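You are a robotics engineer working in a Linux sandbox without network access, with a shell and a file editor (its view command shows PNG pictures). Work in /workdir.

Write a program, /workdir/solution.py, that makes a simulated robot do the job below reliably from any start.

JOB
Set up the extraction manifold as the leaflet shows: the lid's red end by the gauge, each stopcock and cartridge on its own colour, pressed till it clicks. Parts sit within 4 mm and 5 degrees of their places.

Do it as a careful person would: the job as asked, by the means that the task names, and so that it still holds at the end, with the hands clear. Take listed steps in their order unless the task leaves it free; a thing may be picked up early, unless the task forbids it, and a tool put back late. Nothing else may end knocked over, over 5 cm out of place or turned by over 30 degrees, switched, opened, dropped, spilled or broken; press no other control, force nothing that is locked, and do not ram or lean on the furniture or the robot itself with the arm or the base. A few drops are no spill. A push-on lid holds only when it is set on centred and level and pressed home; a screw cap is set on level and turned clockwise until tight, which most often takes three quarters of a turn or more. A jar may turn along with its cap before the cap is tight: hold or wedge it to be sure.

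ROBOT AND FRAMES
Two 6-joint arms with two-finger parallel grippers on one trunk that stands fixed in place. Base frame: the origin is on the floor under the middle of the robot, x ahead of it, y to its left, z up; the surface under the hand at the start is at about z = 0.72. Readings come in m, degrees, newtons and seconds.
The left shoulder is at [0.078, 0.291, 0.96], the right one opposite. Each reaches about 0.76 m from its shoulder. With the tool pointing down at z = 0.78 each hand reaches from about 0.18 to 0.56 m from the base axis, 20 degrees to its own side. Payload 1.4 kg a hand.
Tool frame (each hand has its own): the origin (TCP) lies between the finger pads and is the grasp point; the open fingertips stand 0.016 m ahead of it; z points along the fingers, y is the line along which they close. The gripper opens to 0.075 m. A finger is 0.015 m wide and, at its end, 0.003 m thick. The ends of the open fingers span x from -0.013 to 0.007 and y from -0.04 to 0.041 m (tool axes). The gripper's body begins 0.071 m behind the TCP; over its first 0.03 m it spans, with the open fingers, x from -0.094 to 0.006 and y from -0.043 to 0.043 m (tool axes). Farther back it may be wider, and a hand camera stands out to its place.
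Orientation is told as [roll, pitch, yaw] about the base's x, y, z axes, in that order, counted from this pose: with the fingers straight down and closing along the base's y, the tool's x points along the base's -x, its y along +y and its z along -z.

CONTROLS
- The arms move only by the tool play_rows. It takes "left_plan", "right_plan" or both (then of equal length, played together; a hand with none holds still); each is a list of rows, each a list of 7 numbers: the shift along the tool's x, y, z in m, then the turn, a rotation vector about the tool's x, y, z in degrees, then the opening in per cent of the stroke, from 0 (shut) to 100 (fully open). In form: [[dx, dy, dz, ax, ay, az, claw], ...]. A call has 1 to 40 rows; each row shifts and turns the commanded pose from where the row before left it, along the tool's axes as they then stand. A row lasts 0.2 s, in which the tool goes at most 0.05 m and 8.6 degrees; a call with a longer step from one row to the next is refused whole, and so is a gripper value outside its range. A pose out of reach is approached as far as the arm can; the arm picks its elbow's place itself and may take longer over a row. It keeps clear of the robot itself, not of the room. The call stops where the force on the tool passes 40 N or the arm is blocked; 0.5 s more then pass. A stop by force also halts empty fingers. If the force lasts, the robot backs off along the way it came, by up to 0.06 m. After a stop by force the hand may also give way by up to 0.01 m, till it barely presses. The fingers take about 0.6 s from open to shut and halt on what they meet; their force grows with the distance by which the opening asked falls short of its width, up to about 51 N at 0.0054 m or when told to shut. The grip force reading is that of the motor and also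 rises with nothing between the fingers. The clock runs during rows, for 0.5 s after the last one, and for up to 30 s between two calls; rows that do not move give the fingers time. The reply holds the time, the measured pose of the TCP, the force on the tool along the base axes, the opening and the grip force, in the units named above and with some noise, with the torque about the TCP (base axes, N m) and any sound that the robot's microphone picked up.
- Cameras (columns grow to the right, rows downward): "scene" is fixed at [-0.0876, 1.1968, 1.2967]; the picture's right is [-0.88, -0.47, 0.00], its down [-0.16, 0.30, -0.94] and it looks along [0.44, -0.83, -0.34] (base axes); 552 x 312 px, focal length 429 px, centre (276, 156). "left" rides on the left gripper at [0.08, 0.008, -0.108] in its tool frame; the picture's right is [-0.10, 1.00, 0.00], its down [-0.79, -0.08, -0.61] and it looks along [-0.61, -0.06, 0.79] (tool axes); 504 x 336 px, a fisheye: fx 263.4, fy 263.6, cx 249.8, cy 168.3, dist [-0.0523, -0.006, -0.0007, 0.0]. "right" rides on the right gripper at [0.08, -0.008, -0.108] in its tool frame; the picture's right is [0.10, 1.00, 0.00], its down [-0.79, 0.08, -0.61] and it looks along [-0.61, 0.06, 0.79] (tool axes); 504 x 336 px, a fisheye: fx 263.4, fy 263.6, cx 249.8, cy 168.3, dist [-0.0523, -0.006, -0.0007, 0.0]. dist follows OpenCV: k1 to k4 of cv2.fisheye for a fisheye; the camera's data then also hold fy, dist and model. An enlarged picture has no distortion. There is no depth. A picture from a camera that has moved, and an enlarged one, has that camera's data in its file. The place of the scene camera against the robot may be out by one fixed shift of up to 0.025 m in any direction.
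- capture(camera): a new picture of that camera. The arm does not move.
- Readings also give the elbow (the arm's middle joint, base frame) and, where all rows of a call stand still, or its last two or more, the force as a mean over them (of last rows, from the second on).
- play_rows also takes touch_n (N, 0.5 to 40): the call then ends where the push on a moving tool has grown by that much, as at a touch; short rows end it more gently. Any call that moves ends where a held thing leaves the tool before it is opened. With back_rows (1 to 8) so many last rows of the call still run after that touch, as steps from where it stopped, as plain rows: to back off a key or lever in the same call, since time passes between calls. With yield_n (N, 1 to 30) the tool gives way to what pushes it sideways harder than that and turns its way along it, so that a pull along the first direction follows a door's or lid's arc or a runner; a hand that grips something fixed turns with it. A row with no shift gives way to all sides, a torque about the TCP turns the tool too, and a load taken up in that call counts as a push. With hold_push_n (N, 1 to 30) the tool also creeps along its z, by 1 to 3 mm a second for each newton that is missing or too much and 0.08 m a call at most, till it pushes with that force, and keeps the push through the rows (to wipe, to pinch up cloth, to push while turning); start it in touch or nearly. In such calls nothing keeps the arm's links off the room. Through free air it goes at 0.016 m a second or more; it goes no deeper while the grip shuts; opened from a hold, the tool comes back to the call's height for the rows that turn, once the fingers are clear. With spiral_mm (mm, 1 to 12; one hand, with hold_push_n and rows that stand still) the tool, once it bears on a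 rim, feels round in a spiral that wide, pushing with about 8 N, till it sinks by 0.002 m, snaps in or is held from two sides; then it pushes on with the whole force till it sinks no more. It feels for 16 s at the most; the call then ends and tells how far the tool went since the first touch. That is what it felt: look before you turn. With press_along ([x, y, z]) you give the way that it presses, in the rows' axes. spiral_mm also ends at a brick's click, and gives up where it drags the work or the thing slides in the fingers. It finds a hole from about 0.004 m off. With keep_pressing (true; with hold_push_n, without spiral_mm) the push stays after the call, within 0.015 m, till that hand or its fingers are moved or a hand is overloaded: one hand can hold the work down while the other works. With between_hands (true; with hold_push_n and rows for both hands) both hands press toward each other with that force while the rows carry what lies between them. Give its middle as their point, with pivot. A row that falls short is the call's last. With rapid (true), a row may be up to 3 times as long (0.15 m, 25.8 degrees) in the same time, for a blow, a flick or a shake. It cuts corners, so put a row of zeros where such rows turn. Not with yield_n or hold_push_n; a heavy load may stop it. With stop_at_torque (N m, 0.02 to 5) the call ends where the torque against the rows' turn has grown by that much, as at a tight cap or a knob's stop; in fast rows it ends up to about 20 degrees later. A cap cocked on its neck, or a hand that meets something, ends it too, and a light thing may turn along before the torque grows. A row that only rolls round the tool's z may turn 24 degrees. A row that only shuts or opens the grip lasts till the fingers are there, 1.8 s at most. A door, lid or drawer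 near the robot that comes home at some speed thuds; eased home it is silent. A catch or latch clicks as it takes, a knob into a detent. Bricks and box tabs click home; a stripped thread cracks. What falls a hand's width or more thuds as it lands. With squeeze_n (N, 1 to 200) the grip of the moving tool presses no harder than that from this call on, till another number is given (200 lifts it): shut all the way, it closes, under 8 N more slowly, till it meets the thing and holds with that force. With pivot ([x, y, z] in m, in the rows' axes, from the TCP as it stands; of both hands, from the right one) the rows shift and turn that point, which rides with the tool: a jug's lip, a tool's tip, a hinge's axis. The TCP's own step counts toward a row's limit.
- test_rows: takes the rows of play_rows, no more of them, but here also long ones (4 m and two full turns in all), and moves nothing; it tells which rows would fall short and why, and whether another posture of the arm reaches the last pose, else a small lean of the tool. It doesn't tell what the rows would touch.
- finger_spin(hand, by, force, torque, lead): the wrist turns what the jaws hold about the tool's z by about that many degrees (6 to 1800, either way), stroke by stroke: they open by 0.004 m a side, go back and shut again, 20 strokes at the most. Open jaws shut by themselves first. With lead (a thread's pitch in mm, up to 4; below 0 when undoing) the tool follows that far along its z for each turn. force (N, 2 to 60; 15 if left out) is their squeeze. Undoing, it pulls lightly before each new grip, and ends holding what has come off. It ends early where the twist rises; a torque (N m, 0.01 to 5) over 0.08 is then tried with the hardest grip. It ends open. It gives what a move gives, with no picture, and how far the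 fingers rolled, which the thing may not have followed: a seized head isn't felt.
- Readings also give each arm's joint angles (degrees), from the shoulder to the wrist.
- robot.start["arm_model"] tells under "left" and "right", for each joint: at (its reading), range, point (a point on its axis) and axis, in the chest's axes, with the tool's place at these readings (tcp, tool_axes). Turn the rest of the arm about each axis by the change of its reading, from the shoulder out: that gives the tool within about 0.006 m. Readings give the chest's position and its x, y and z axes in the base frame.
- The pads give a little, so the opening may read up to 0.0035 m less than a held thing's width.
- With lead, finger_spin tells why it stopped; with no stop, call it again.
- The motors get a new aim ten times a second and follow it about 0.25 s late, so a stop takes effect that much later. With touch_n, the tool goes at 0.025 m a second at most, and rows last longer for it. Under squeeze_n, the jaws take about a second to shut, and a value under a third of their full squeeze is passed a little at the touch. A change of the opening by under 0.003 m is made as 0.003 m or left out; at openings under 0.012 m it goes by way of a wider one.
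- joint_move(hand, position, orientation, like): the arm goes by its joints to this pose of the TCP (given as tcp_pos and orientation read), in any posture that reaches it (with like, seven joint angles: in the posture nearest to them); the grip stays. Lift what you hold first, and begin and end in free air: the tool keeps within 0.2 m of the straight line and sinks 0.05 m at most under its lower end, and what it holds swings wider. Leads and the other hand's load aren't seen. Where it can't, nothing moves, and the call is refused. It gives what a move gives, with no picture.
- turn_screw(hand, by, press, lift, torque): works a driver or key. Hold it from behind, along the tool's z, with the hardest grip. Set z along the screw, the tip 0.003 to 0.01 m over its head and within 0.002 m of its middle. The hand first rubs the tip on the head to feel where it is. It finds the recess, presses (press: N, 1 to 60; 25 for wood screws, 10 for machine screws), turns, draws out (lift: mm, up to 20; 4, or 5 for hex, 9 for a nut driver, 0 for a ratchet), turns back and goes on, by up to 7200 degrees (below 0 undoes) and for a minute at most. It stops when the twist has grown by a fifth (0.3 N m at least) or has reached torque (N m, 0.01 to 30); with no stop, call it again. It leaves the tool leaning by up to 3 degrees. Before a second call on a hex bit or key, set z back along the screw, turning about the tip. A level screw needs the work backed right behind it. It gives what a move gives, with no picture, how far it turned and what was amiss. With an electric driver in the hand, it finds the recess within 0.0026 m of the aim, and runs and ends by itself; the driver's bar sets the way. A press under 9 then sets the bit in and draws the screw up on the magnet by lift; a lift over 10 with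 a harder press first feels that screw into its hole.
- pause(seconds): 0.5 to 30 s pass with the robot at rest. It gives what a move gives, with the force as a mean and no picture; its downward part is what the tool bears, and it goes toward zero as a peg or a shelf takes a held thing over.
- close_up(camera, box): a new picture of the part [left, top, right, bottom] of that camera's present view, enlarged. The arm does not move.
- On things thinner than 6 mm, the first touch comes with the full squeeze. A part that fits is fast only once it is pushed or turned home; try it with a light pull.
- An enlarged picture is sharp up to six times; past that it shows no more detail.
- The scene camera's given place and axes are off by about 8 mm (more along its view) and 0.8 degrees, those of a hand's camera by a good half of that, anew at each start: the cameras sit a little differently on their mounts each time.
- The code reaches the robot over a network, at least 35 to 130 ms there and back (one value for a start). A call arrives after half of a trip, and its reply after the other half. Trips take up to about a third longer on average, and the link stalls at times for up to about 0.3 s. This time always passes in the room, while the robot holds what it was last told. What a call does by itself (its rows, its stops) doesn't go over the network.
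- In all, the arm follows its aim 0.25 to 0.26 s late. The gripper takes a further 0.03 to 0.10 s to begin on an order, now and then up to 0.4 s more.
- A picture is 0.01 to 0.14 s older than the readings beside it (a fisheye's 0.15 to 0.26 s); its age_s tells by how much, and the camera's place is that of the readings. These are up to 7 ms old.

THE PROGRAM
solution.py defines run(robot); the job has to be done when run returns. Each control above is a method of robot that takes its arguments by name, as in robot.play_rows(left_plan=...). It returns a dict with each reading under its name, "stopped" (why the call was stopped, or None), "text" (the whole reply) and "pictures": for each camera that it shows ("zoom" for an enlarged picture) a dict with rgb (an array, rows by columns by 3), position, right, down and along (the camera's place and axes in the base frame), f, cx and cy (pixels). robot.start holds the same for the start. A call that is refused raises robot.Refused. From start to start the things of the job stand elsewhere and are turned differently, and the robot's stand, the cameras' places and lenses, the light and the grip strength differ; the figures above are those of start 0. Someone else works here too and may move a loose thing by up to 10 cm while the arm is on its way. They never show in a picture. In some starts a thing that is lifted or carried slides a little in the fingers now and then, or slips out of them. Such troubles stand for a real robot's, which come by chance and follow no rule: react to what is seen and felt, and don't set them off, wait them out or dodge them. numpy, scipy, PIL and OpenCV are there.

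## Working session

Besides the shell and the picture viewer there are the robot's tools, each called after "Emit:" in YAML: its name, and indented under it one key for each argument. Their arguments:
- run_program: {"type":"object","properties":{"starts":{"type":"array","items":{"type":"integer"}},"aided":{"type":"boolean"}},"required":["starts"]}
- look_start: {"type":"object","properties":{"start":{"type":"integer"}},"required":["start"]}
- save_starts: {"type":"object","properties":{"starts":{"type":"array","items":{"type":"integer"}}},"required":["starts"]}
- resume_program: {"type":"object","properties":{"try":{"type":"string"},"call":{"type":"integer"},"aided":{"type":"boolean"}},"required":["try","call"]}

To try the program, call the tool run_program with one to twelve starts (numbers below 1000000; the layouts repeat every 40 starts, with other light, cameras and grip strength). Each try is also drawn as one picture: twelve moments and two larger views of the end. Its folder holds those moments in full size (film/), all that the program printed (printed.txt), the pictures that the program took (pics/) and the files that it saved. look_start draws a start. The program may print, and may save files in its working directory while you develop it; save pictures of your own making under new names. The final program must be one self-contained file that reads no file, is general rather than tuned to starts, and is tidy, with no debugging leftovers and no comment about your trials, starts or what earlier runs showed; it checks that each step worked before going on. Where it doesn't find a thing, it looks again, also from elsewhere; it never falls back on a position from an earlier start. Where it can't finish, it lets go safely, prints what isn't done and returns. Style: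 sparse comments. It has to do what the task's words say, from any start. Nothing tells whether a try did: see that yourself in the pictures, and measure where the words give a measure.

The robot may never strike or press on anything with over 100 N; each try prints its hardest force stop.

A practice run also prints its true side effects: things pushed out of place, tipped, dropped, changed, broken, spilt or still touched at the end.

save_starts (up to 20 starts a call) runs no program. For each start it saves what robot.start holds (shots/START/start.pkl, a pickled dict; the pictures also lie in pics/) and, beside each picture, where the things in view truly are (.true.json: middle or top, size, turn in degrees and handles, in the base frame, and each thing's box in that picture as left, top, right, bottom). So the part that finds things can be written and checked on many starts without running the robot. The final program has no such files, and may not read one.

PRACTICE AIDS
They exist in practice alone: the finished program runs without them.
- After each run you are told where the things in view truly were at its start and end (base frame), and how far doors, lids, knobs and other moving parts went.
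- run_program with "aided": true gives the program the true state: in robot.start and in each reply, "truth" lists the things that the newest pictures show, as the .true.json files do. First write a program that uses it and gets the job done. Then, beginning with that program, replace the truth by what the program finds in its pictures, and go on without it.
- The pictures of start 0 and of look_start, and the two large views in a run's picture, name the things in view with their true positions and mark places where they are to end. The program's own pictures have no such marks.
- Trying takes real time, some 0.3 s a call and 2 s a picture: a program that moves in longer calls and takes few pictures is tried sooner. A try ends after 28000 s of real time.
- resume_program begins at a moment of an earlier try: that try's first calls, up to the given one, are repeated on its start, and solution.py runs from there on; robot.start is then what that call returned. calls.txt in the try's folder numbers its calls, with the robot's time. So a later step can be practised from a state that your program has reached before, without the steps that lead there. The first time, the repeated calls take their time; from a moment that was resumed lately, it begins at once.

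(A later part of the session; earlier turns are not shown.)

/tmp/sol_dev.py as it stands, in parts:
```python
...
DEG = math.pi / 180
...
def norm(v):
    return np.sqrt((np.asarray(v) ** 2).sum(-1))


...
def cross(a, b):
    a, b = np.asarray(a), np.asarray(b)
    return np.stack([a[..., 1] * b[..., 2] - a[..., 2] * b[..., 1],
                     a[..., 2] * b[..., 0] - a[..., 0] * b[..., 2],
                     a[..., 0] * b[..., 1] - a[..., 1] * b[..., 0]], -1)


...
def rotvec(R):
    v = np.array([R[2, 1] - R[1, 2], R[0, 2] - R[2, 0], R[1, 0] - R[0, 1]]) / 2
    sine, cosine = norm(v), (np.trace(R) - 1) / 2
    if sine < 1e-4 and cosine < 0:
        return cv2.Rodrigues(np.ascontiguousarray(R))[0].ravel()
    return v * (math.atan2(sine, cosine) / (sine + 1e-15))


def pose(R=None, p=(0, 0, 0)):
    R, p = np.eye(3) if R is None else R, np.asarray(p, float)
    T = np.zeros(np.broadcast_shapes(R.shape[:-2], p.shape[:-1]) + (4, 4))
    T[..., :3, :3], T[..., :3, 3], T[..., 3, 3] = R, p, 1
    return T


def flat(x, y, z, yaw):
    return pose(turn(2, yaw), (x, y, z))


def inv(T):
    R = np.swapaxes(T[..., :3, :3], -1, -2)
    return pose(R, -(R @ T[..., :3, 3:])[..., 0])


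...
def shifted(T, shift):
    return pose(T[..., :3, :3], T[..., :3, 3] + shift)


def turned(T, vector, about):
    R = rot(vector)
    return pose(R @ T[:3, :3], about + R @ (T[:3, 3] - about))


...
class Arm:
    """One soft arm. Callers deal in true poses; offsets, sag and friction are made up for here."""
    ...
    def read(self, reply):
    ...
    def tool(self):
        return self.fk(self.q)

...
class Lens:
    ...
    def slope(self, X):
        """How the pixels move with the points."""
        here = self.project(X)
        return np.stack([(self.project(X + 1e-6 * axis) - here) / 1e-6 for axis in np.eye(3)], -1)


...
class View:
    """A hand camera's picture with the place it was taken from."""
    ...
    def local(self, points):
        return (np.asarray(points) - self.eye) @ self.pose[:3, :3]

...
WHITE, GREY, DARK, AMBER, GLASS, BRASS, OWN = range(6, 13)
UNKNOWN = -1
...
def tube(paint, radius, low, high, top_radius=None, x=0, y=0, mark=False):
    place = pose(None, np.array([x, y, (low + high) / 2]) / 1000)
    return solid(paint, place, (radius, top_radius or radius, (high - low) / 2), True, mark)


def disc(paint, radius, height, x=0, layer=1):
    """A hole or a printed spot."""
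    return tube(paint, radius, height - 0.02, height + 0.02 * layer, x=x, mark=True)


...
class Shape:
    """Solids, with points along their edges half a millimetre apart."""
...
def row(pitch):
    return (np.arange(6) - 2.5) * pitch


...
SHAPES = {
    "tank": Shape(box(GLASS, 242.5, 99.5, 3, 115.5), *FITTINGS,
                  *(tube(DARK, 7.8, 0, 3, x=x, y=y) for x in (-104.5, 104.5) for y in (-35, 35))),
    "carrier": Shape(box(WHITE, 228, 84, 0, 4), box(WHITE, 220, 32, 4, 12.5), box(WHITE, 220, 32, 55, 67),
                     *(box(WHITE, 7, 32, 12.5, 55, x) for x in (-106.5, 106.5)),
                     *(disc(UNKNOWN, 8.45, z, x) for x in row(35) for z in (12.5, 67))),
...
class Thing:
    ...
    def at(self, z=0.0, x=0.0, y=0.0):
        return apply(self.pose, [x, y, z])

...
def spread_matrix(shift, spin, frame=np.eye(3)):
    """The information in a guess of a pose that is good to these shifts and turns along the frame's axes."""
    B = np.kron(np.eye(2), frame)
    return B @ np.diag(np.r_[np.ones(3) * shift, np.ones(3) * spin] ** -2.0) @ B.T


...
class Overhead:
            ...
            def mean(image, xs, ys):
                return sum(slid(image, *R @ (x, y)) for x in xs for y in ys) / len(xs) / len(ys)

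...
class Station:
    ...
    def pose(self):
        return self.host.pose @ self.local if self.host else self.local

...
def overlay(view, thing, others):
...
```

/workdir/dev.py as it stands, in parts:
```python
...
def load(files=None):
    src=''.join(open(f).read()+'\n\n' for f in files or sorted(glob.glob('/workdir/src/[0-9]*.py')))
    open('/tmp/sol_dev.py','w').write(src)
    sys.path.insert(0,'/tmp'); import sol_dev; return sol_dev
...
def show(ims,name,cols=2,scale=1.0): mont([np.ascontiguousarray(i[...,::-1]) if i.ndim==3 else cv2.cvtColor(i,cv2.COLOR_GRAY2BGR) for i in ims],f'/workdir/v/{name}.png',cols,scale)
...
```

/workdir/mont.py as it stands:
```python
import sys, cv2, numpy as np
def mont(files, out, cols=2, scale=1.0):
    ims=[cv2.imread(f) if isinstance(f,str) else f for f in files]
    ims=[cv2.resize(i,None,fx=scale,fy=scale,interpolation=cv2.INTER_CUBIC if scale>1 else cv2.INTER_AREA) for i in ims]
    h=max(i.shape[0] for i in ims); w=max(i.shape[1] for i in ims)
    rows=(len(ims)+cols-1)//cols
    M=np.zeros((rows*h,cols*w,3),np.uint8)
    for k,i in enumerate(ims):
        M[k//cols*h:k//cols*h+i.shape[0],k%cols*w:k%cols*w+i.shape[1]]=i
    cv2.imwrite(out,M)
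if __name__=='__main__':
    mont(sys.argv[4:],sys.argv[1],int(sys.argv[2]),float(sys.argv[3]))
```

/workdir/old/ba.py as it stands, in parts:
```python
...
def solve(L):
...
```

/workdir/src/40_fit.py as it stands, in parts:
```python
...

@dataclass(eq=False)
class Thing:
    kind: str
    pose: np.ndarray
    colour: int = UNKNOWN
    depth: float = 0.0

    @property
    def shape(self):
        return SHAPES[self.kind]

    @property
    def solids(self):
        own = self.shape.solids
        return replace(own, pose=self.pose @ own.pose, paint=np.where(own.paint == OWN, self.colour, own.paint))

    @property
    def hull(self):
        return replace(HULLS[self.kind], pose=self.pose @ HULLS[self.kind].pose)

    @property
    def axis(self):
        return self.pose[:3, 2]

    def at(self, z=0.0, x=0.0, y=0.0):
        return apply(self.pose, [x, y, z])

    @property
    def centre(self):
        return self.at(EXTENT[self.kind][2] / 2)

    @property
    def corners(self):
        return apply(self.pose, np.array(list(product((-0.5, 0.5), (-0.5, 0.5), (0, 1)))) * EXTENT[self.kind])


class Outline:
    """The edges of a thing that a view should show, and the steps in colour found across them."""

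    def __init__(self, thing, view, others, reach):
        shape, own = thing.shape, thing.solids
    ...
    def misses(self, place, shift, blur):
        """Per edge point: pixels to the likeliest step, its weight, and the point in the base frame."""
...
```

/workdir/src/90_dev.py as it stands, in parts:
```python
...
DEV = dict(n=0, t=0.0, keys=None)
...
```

View /workdir/v/b.png

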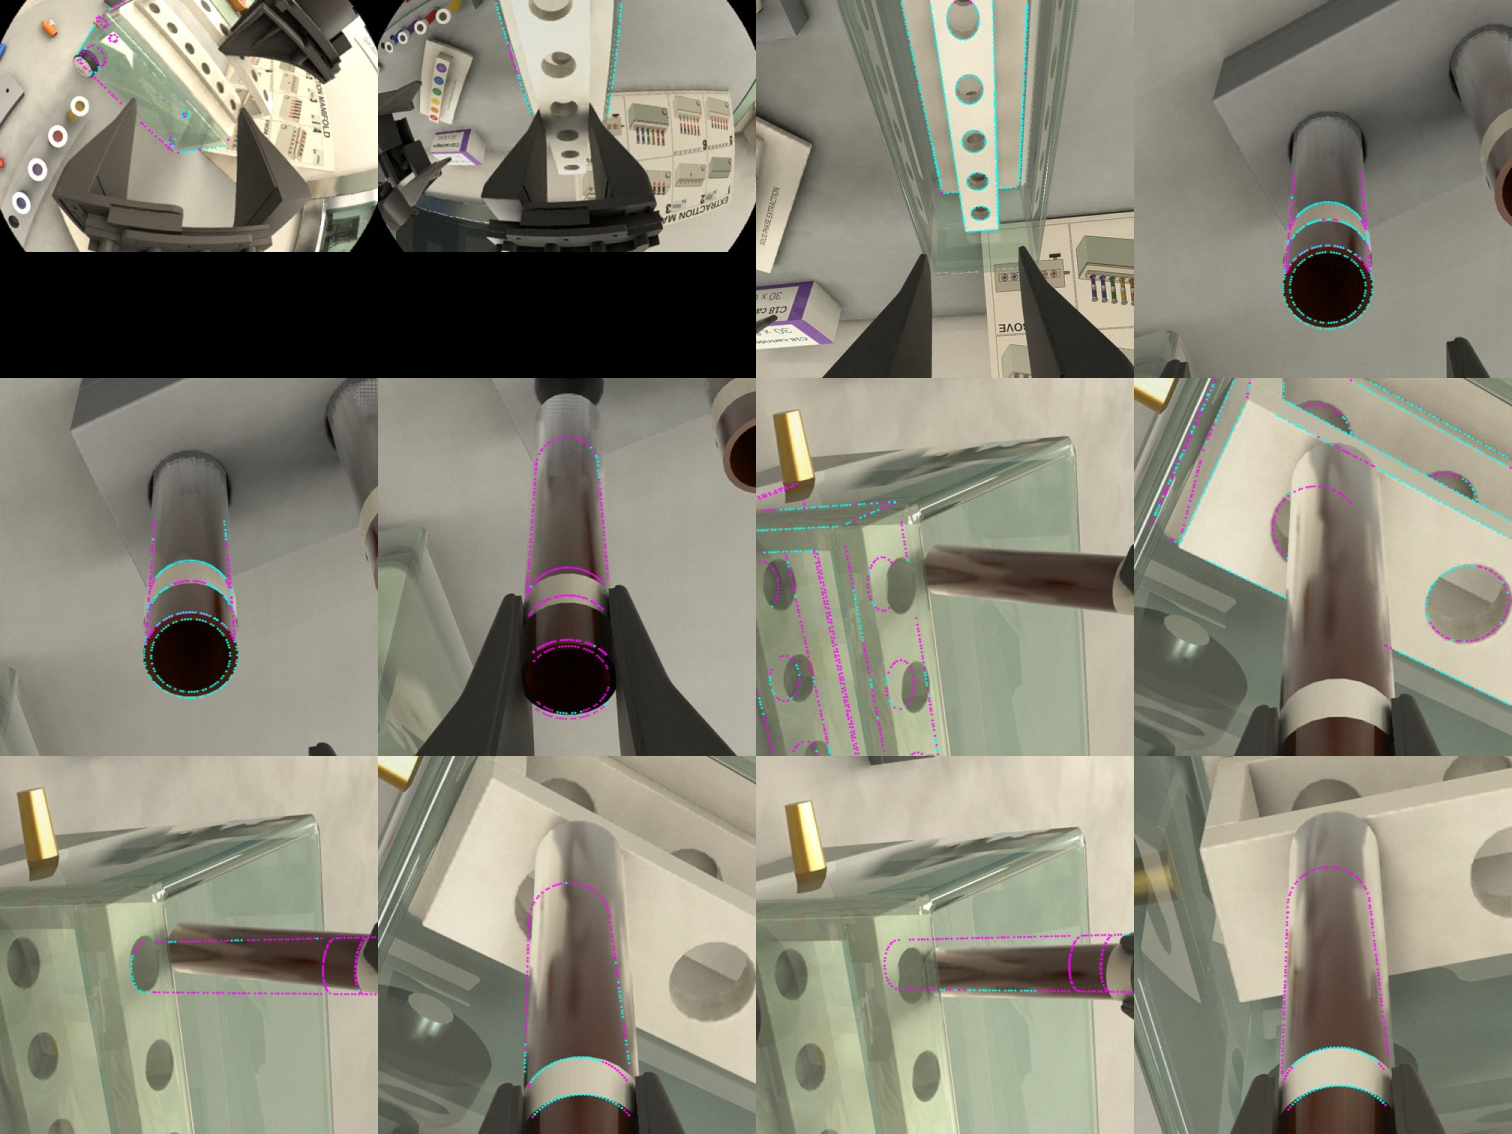

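```bash
cd /workdir; python3 - <<'E'
f='src/40_fit.py'; s=open(f).read()
i=s.index('@dataclass\nclass Fit:')
s=s[:i]+'''@dataclass
class Fit:
    thing: Thing
    quality: float
    count: int
    cov: np.ndarray


def fit_all(guesses, priors, views, others, reach, slack=0.001):
    """Moves copies of the things till their edges lie on those in the views, each of which may be off by the slack."""
    things, n = [replace(g) for g in guesses], 6 * len(guesses)
    shifts = np.zeros((len(views), 2))
    give = np.repeat([(slack * v.lens.f[0] if v is not views[-1] or len(views) > 3 else 1e-4) ** -2 for v in views], 2)
    for near in (reach, reach / 2.5, reach / 6):
        outlines = [[Outline(t, v, others + [u for u in things if u is not t], 1.5 * near) for v in views] for t in things]
        for blur in near * np.array([1, 0.8, 0.6, 0.45]):
            H, g = np.diag(np.r_[np.zeros(n), give]), np.r_[np.zeros(n), -give * shifts.ravel()]
            scores = [[np.zeros(0)] for _ in things]
            for k, (thing, guess, prior) in enumerate(zip(things, guesses, priors)):
                own = np.arange(6) + 6 * k
                H[np.ix_(own, own)] += prior
                g[own] -= prior @ np.r_[thing.centre - guess.centre, rotvec(thing.pose[:3, :3] @ guess.pose[:3, :3].T)]
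                for i, o in enumerate(outlines[k]):
                    if not len(o.k):
                        continue
                    miss, score, P = o.misses(thing.pose, shifts[i], max(blur * o.scale, 1.2 + 0.0001 * o.scale))
                    scores[k].append(o.misses(thing.pose, shifts[i], 2 + 0.00015 * o.scale)[1])
                    move = np.einsum("ni,nij->nj", o.normal, o.view.lens.slope(o.view.local(P))) @ o.view.pose[:3, :3].T
                    J = np.hstack([move, cross(P - thing.centre, move), o.normal])
                    weight = score / (0.6 + 0.0001 * o.scale) ** 2 / (1 + len(P) / 60)
                    both = np.r_[own, n + 2 * i, n + 2 * i + 1]
                    H[np.ix_(both, both)] += J.T @ (J * weight[:, None])
                    g[both] += J.T @ (miss * weight)
            step = np.linalg.solve(H, g)
            shifts += step[n:].reshape(-1, 2)
            for thing, (shift, spin) in zip(things, step[:n].reshape(-1, 2, 3)):
                thing.pose = shifted(turned(thing.pose, spin, thing.centre), shift)
    cov, scores = np.linalg.inv(H), [np.concatenate(s) for s in scores]
    note_shifts(shifts)
    return [Fit(t, s.sum() / (len(s) + 5), len(s), cov[6 * k:6 * k + 6, 6 * k:6 * k + 6]) for k, (t, s) in enumerate(zip(things, scores))]


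def fit(thing, views, others, prior, reach):
    return fit_all([thing], [prior], views, others, reach)[0]
'''
open(f,'w').write(s)
E
cat >> dev.py <<'E'
def fits(run):
    out={}
    with open(f'/workdir/runs/{run}/fits.pkl','rb') as f:
        while True:
            try: d=pickle.load(f)
            except EOFError: return out
            out[d['n']]=d
def case(d):
    V=[]
    for w in d['views']:
        v=View.__new__(View); v.rgb=cv2.imdecode(w['png'],1); v.lens=Lens.__new__(Lens); v.lens.__dict__.update(w['lens'])
        a=v.arm=Arm.__new__(Arm); a.__dict__.update({k:w[k] for k in('side','mount','cast','base','offset')})
        v.__dict__.update({k:w[k] for k in('motor','way','gap','q','tool','pose')}); v.eye=v.pose[:3,3]; V.append(v)
    mk=lambda t:Thing(**{k:x for k,x in t.items() if k in Thing.__dataclass_fields__})
    th=d['thing']
    return ([mk(t) for t in th] if isinstance(th,list) else mk(th)),V,[mk(t) for t in d['others']]
E
cat >> src/90_dev.py <<'E'


def note_shifts(shifts):
    DEV['shifts'] = shifts.copy()
E
cat > t45.py <<'E'
from dev import *
F=fits('010_start0')
ims=[]
for n in (11,12,14,16):
    t,V,O=case(F[n])
    for v in V: ims.append(v.rgb)
show(ims,'a',3)
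E
python3 t45.py
```

```text
(no output)
```

View /workdir/v/a.png

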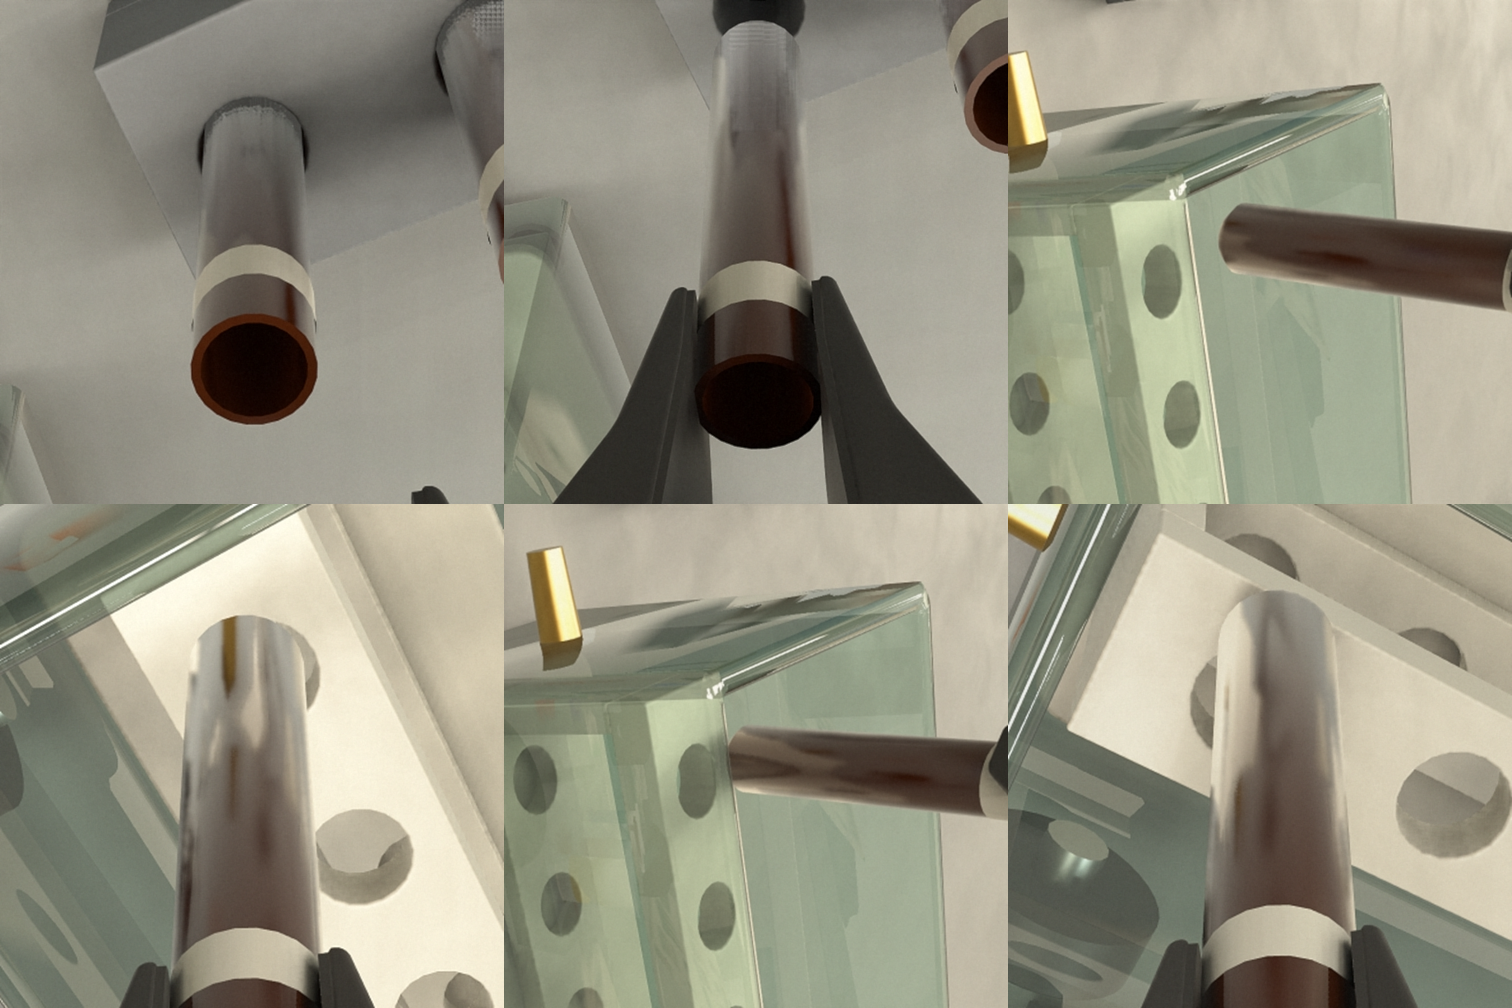

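```bash
cd /workdir; cat > t46.py <<'E'
from dev import *
import sol_dev as M
F=fits('010_start0')
def model(r,lo,hi,ri,L=92): return Shape(tube(UNKNOWN,r,0,55),tube(AMBER,r,55,lo),tube(WHITE,r+.05,lo,hi),tube(AMBER,r,hi,L),disc(UNKNOWN,r+.02,L),disc(DARK,ri,L,layer=2))
def resid(t,V,O):
    out={}
    for i,v in enumerate(V):
        o=Outline(t,v,O,.0015)
        if not len(o.k): continue
        m,s,P=o.misses(t.pose,M.DEV['shifts'][i],.0008*o.scale)
        for k in set(o.k):
            for nm,sel in(('lo',o.here[:,2]==-1),('hi',o.here[:,2]==1),('side',abs(o.here[:,2])<1)):
                w=(o.k==k)&sel
                if w.sum()>4: out[i,int(k),nm]=(round(float(np.median(m[w&(s>.1)])/o.scale*1000),2) if (w&(s>.1)).any() else None,round(float(s[w].mean()),2))
    return out
ims=[]
for dims in((7.8,68,78,6.7),(8,70,80,6.8)):
  SHAPES['vial']=model(*dims)
  for n in (11,12,14,16):
    t,V,O=case(F[n]); 
    if n==11:
        rack=[o for o in O if o.kind=='vial rack'][0]; 
        t.pose=min((rack.pose@flat(x,0,.007,0) for x in row(.04)),key=lambda T:norm(T[:3,3]-t.at()))
        pr=spread_matrix((.003,.003,.001),(.01,.01,1))
    else:
        t.pose=turned(t.pose,V[-1].tool[:3,1]*6*DEG*(1),t.at(.08)); pr=spread_matrix((.004,.001,.003),(.02,.1,.02),V[-1].tool[:3,:3])
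    f=fit_all([t],[pr],V,O,.003,.004)[0]
    print(n,round(f.quality,2),1000*(f.thing.centre-t.centre),rotvec(f.thing.pose[:3,:3]@t.pose[:3,:3].T)/DEG,M.DEV['shifts'][0],resid(f.thing,V,O))
    if dims[0]==8:
      for v,s in zip(V,M.DEV['shifts']): v.lens.centre=v.lens.centre+s; ims.append(overlay(v,f.thing,O))
show(ims,'a',3)
E
python3 t46.py
```

```text
11 0.3 [ 2.1  -0.54 -0.18] [-0.48 -0.65 -6.59] [-0.  0.] {(0, 0, 'hi'): (-0.16, 0.16), (0, 0, 'side'): (-0.15, 0.42), (0, 1, 'lo'): (-0.16, 0.16), (0, 1, 'hi'): (0.79, 0.23), (0, 1, 'side'): (-0.46, 0.1), (0, 2, 'lo'): (-0.19, 0.33), (0, 2, 'hi'): (0.27, 0.69), (0, 2, 'side'): (-0.03, 0.71), (0, 3, 'lo'): (-0.22, 0.57), (0, 3, 'hi'): (None, 0.02), (0, 3, 'side'): (0.0, 0.5), (0, 4, 'hi'): (-0.27, 0.49), (0, 5, 'hi'): (0.11, 0.51)}
12 0.3 [ 5.22 -0.65 -8.16] [ 1.13  3.21 -0.12] [ 0. -0.] {(0, 0, 'lo'): (-0.01, 0.84), (0, 0, 'hi'): (-0.02, 0.16), (0, 0, 'side'): (-0.17, 0.43), (0, 1, 'lo'): (-0.07, 0.17), (0, 1, 'hi'): (0.89, 0.18), (0, 1, 'side'): (-0.15, 0.34), (0, 2, 'lo'): (-0.86, 0.16), (0, 2, 'hi'): (0.05, 0.77), (0, 3, 'lo'): (-0.01, 0.76), (0, 3, 'hi'): (-0.7, 0.01), (0, 4, 'hi'): (-0.12, 0.49), (0, 5, 'hi'): (0.73, 0.12)}
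14 0.45 [-1.41  0.86  3.97] [ 0.23  0.42 -0.01] [ 0.25 -1.03] {(0, 0, 'lo'): (-0.09, 0.04), (0, 0, 'hi'): (-0.24, 0.09), (0, 0, 'side'): (-0.13, 0.7), (0, 1, 'lo'): (0.18, 0.21), (0, 1, 'hi'): (None, 0.0), (0, 1, 'side'): (0.05, 0.98), (0, 2, 'lo'): (0.06, 0.09), (0, 2, 'side'): (-0.04, 0.86), (1, 0, 'lo'): (0.0, 0.73), (1, 0, 'hi'): (0.13, 0.21), (1, 0, 'side'): (0.01, 0.89), (1, 1, 'lo'): (-0.19, 0.23), (1, 1, 'hi'): (0.93, 0.14), (1, 1, 'side'): (-0.32, 0.47), (1, 2, 'lo'): (-0.94, 0.12), (1, 2, 'hi'): (0.03, 0.89), (1, 3, 'lo'): (0.01, 0.91)}
16 0.37 [-0.71  2.39  2.8 ] [ 1.73 -0.7  -0.15] [-6.35  2.41] {(0, 0, 'lo'): (0.01, 0.11), (0, 0, 'hi'): (0.57, 0.1), (0, 0, 'side'): (-0.32, 0.64), (0, 1, 'lo'): (-0.58, 0.17), (0, 1, 'hi'): (None, 0.01), (0, 1, 'side'): (-0.26, 0.71), (0, 2, 'lo'): (0.12, 0.11), (0, 2, 'hi'): (-0.09, 0.1), (0, 2, 'side'): (0.13, 0.64), (0, 3, 'lo'): (-0.16, 0.07), (1, 0, 'lo'): (0.18, 0.72), (1, 0, 'hi'): (0.21, 0.17), (1, 0, 'side'): (0.08, 0.78), (1, 1, 'lo'): (-0.24, 0.17), (1, 1, 'hi'): (0.91, 0.18), (1, 1, 'side'): (0.14, 0.44), (1, 2, 'lo'): (-0.82, 0.15), (1, 2, 'hi'): (0.05, 0.98), (1, 3, 'lo'): (-0.0, 0.92)}
11 0.35 [ 1.33 -0.21 -0.58] [ -0.11  -0.94 -47.81] [0. 0.] {(0, 0, 'hi'): (0.05, 0.16), (0, 0, 'side'): (-0.16, 0.45), (0, 1, 'lo'): (-0.1, 0.13), (0, 1, 'hi'): (0.83, 0.1), (0, 1, 'side'): (None, 0.04), (0, 2, 'lo'): (-0.07, 0.2), (0, 2, 'hi'): (0.61, 0.36), (0, 2, 'side'): (-0.19, 0.69), (0, 3, 'lo'): (-0.56, 0.32), (0, 3, 'hi'): (-0.05, 0.07), (0, 3, 'side'): (-0.34, 0.26), (0, 4, 'hi'): (-0.13, 0.75), (0, 5, 'hi'): (-0.11, 0.82)}
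12 0.28 [ 2.26 -0.47 -4.29] [ 0.27  1.23 -0.04] [-0. -0.] {(0, 0, 'lo'): (0.01, 0.67), (0, 0, 'hi'): (0.24, 0.17), (0, 0, 'side'): (-0.09, 0.36), (0, 1, 'lo'): (-0.21, 0.14), (0, 1, 'hi'): (1.01, 0.16), (0, 1, 'side'): (-0.48, 0.15), (0, 2, 'lo'): (-0.98, 0.15), (0, 2, 'hi'): (-0.0, 0.82), (0, 3, 'lo'): (0.04, 0.81), (0, 3, 'hi'): (None, 0.03), (0, 4, 'hi'): (-0.1, 0.73), (0, 5, 'hi'): (0.95, 0.1)}
14 0.33 [-0.23  0.16 -0.15] [ 0.18  0.28 -0.01] [-0.77 -4.41] {(0, 0, 'lo'): (0.28, 0.32), (0, 0, 'hi'): (-0.06, 0.08), (0, 0, 'side'): (0.07, 0.31), (0, 1, 'lo'): (-0.19, 0.07), (0, 1, 'hi'): (None, 0.0), (0, 1, 'side'): (-0.39, 0.04), (0, 2, 'lo'): (None, 0.0), (0, 2, 'hi'): (-0.11, 0.11), (0, 2, 'side'): (None, 0.01), (0, 3, 'lo'): (0.18, 0.13), (1, 0, 'lo'): (-0.02, 0.75), (1, 0, 'hi'): (-0.08, 0.22), (1, 0, 'side'): (-0.01, 0.89), (1, 1, 'lo'): (-0.0, 0.23), (1, 1, 'hi'): (0.96, 0.17), (1, 1, 'side'): (-0.39, 0.44), (1, 2, 'lo'): (-0.95, 0.15), (1, 2, 'hi'): (0.02, 0.9), (1, 3, 'lo'): (0.03, 0.87)}
16 0.37 [-0.35  1.98  0.27] [ 1.39 -0.84 -0.15] [0.35 1.13] {(0, 0, 'lo'): (-0.03, 0.09), (0, 0, 'hi'): (0.02, 0.11), (0, 0, 'side'): (-0.29, 0.5), (0, 1, 'lo'): (-0.05, 0.2), (0, 1, 'hi'): (None, 0.0), (0, 1, 'side'): (-0.51, 0.55), (0, 2, 'lo'): (-0.37, 0.05), (0, 2, 'hi'): (0.22, 0.12), (0, 2, 'side'): (-0.31, 0.33), (0, 3, 'lo'): (-0.28, 0.1), (1, 0, 'lo'): (0.01, 0.78), (1, 0, 'hi'): (0.3, 0.14), (1, 0, 'side'): (-0.01, 0.81), (1, 1, 'lo'): (-0.34, 0.13), (1, 1, 'hi'): (0.98, 0.18), (1, 1, 'side'): (0.11, 0.38), (1, 2, 'lo'): (-1.0, 0.16), (1, 2, 'hi'): (0.02, 1.01), (1, 3, 'lo'): (0.02, 1.01)}
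```

```bash
cd /workdir; cat > t46.py <<'E'
from dev import *
import sol_dev as M
from scipy.optimize import minimize
F=fits('010_start0')
def model(r,lo,hi,ri,L=92): return Shape(tube(UNKNOWN,r,0,lo),tube(WHITE,r,lo,hi),tube(AMBER,r,hi,L),disc(UNKNOWN,r+.02,L),disc(DARK,ri,L,layer=2))
C=[]
for n in (10,11,12,14,16,18):
    t,V,O=case(F[n]); 
    if n<=11:
        rack=[o for o in O if o.kind=='vial rack'][0]; 
        t.pose=min((rack.pose@flat(x,0,.007,0) for x in row(.04)),key=lambda T:norm(T[:3,3]-t.at()))
        pr=spread_matrix((.003,.003,.002),(.01,.01,.01))
    else:
        if n==12: G=turned(t.pose,V[-1].tool[:3,1]*6*DEG*(1),t.at(.08)); G=inv(V[-1].tool)@G
        t.pose=V[-1].tool@G; pr=spread_matrix((.004,.001,.003),(.02,.1,.02),V[-1].tool[:3,:3])
    C.append((t,V,O,pr))
def ev(d,show_=False):
    SHAPES['vial']=model(*d); tot=0; ims=[]
    for t,V,O,pr in C:
        f=fit_all([t],[pr],V,O,.003,.006)[0]
        for v,s in zip(V,M.DEV['shifts']):
            o=Outline(f.thing,v,O,.001); m,sc,_=o.misses(f.thing.pose,s,.0002*o.scale); tot+=sc.mean()
            if show_: v.lens.centre=v.lens.centre+s; ims.append(overlay(v,f.thing,O))
        if show_: print(round(f.quality,2),1000*(f.thing.centre-t.centre),rotvec(f.thing.pose[:3,:3]@t.pose[:3,:3].T)/DEG,M.DEV['shifts'][0],1000*np.sqrt(np.diag(f.cov)[:3]))
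    if show_: show(ims[1:7],'a',3)
    return tot
best=np.array([7.9,70,78,6.75]); bv=ev(best)
for it in range(2):
  for k,st in((1,1),(2,1),(0,.1),(3,.1)):
    for m in(-2,-1,1,2):
        d=best.copy(); d[k]+=m*st/(1+it); v=ev(d)
        if v>bv: bv,nb=v,d; print(d,v)
    best=locals().get('nb',best)
print(best,ev(best,True))
E
time python3 t46.py
```

```text
[ 8.   70.   78.    6.75] 3.4979477810607897
[ 8.   70.   78.    6.85] 3.5386394417264504
[ 8.05 70.   78.    6.85] 3.6141777890546036
[ 8.05 70.   78.    6.9 ] 3.616246764040639
0.48 [ 5.52 -1.37 -5.69] [-0.62 -1.83 -0.02] [-0.  0.] [0.37 0.17 0.75]
0.45 [ 4.9  -0.84 -5.56] [-0.47 -1.71 -0.01] [-0.  0.] [0.42 0.15 0.7 ]
0.39 [ 5.89 -0.77 -9.05] [ 1.05  3.31 -0.12] [ 0. -0.] [0.43 0.12 0.68]
0.63 [-1.5   1.03  4.82] [ 0.26  0.14 -0.04] [0.85 1.54] [0.22 0.13 0.49]
0.58 [-0.57  1.06  3.51] [0.5  0.27 0.02] [2.33 1.73] [0.14 0.23 0.56]
0.6 [0.13 1.38 4.26] [ 0.36 -0.02  0.03] [-3.93  3.35] [0.04 0.28 0.65]
[ 8.05 70.   78.    6.9 ] 3.616246764040639
real	0m6.911s
user	0m12.019s
sys	0m0.068s
```

View /workdir/v/a.png

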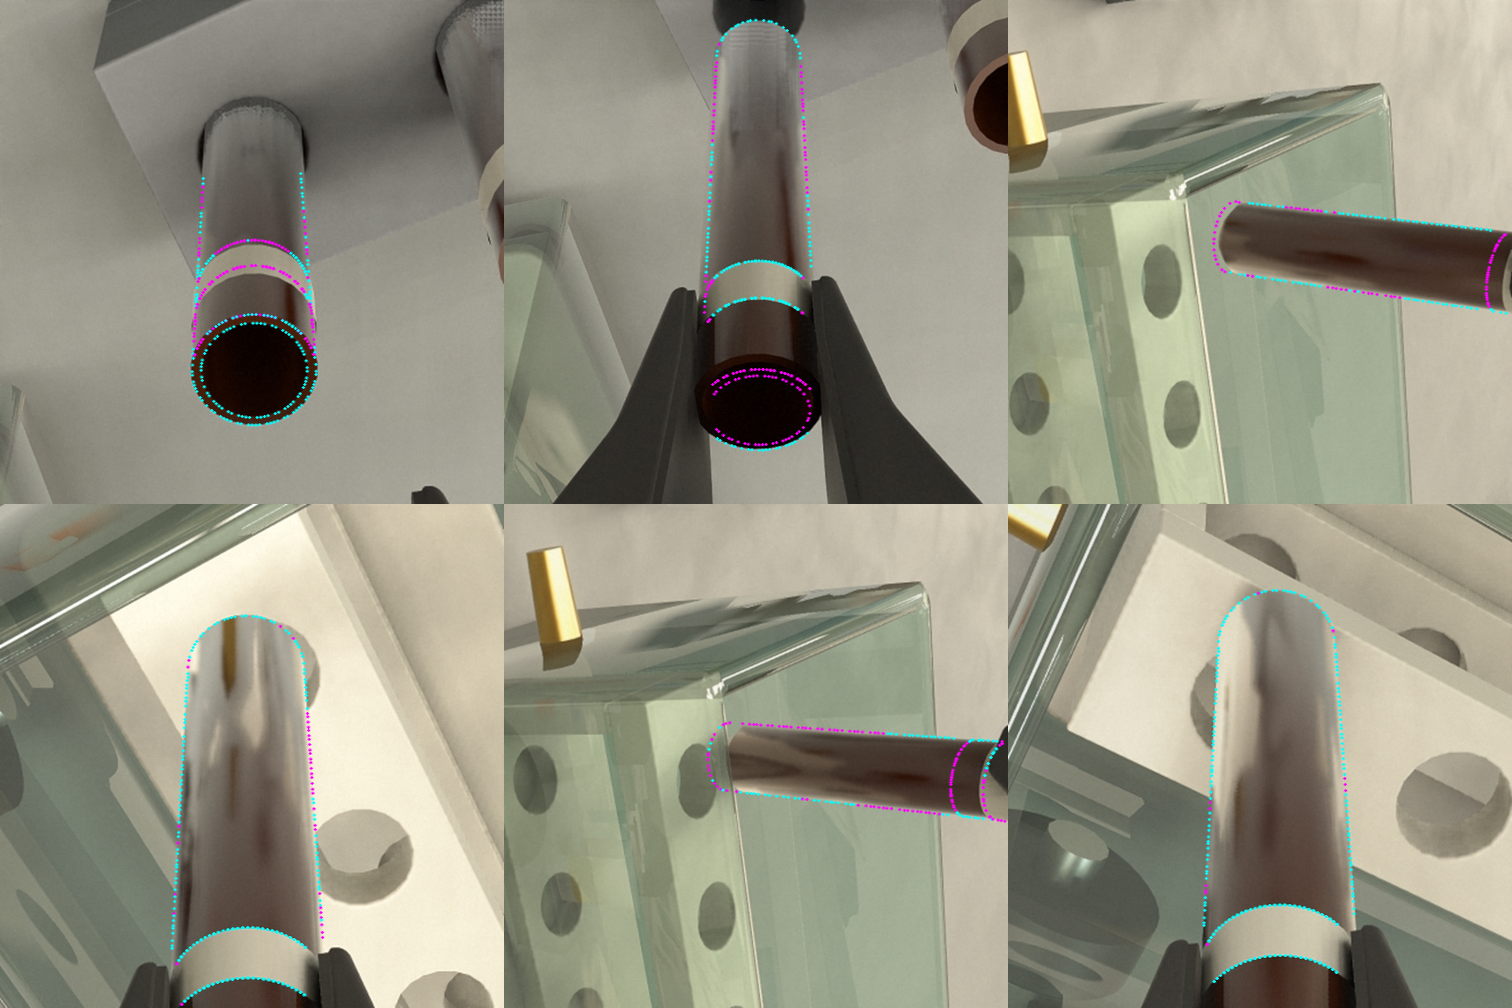

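```bash
cd /workdir; python3 - <<'E'
s=open('t46.py').read()
i=s.index('best=np.array')
s=s[:i]+'''
for r in (7.8,7.9,8.0):
  for w in (8,9,10):
    print(r,w,[round(ev((r,hi-w,hi,r-1.15)),2) for hi in (78,79,80,81,82,83,84)])
'''
open('t46.py','w').write(s)
E
python3 t46.py
```

```text
7.8 8 [np.float64(3.22), np.float64(3.5), np.float64(3.64), np.float64(3.85), np.float64(4.07), np.float64(3.26), np.float64(2.76)]
7.8 9 [np.float64(2.77), np.float64(2.78), np.float64(2.93), np.float64(3.14), np.float64(3.08), np.float64(3.04), np.float64(2.83)]
7.8 10 [np.float64(2.75), np.float64(2.72), np.float64(2.88), np.float64(3.0), np.float64(2.83), np.float64(2.99), np.float64(2.9)]
7.9 8 [np.float64(3.48), np.float64(3.54), np.float64(3.84), np.float64(4.0), np.float64(3.94), np.float64(3.29), np.float64(2.72)]
7.9 9 [np.float64(2.54), np.float64(2.78), np.float64(3.02), np.float64(3.19), np.float64(2.95), np.float64(2.99), np.float64(2.77)]
7.9 10 [np.float64(2.53), np.float64(2.74), np.float64(2.86), np.float64(2.93), np.float64(2.82), np.float64(2.99), np.float64(2.97)]
8.0 8 [np.float64(3.54), np.float64(3.5), np.float64(3.7), np.float64(3.85), np.float64(3.71), np.float64(3.24), np.float64(2.82)]
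8.0 9 [np.float64(2.54), np.float64(2.73), np.float64(2.88), np.float64(3.17), np.float64(3.06), np.float64(3.07), np.float64(2.76)]
8.0 10 [np.float64(2.42), np.float64(2.59), np.float64(2.88), np.float64(3.12), np.float64(2.89), np.float64(2.9), np.float64(3.07)]
```

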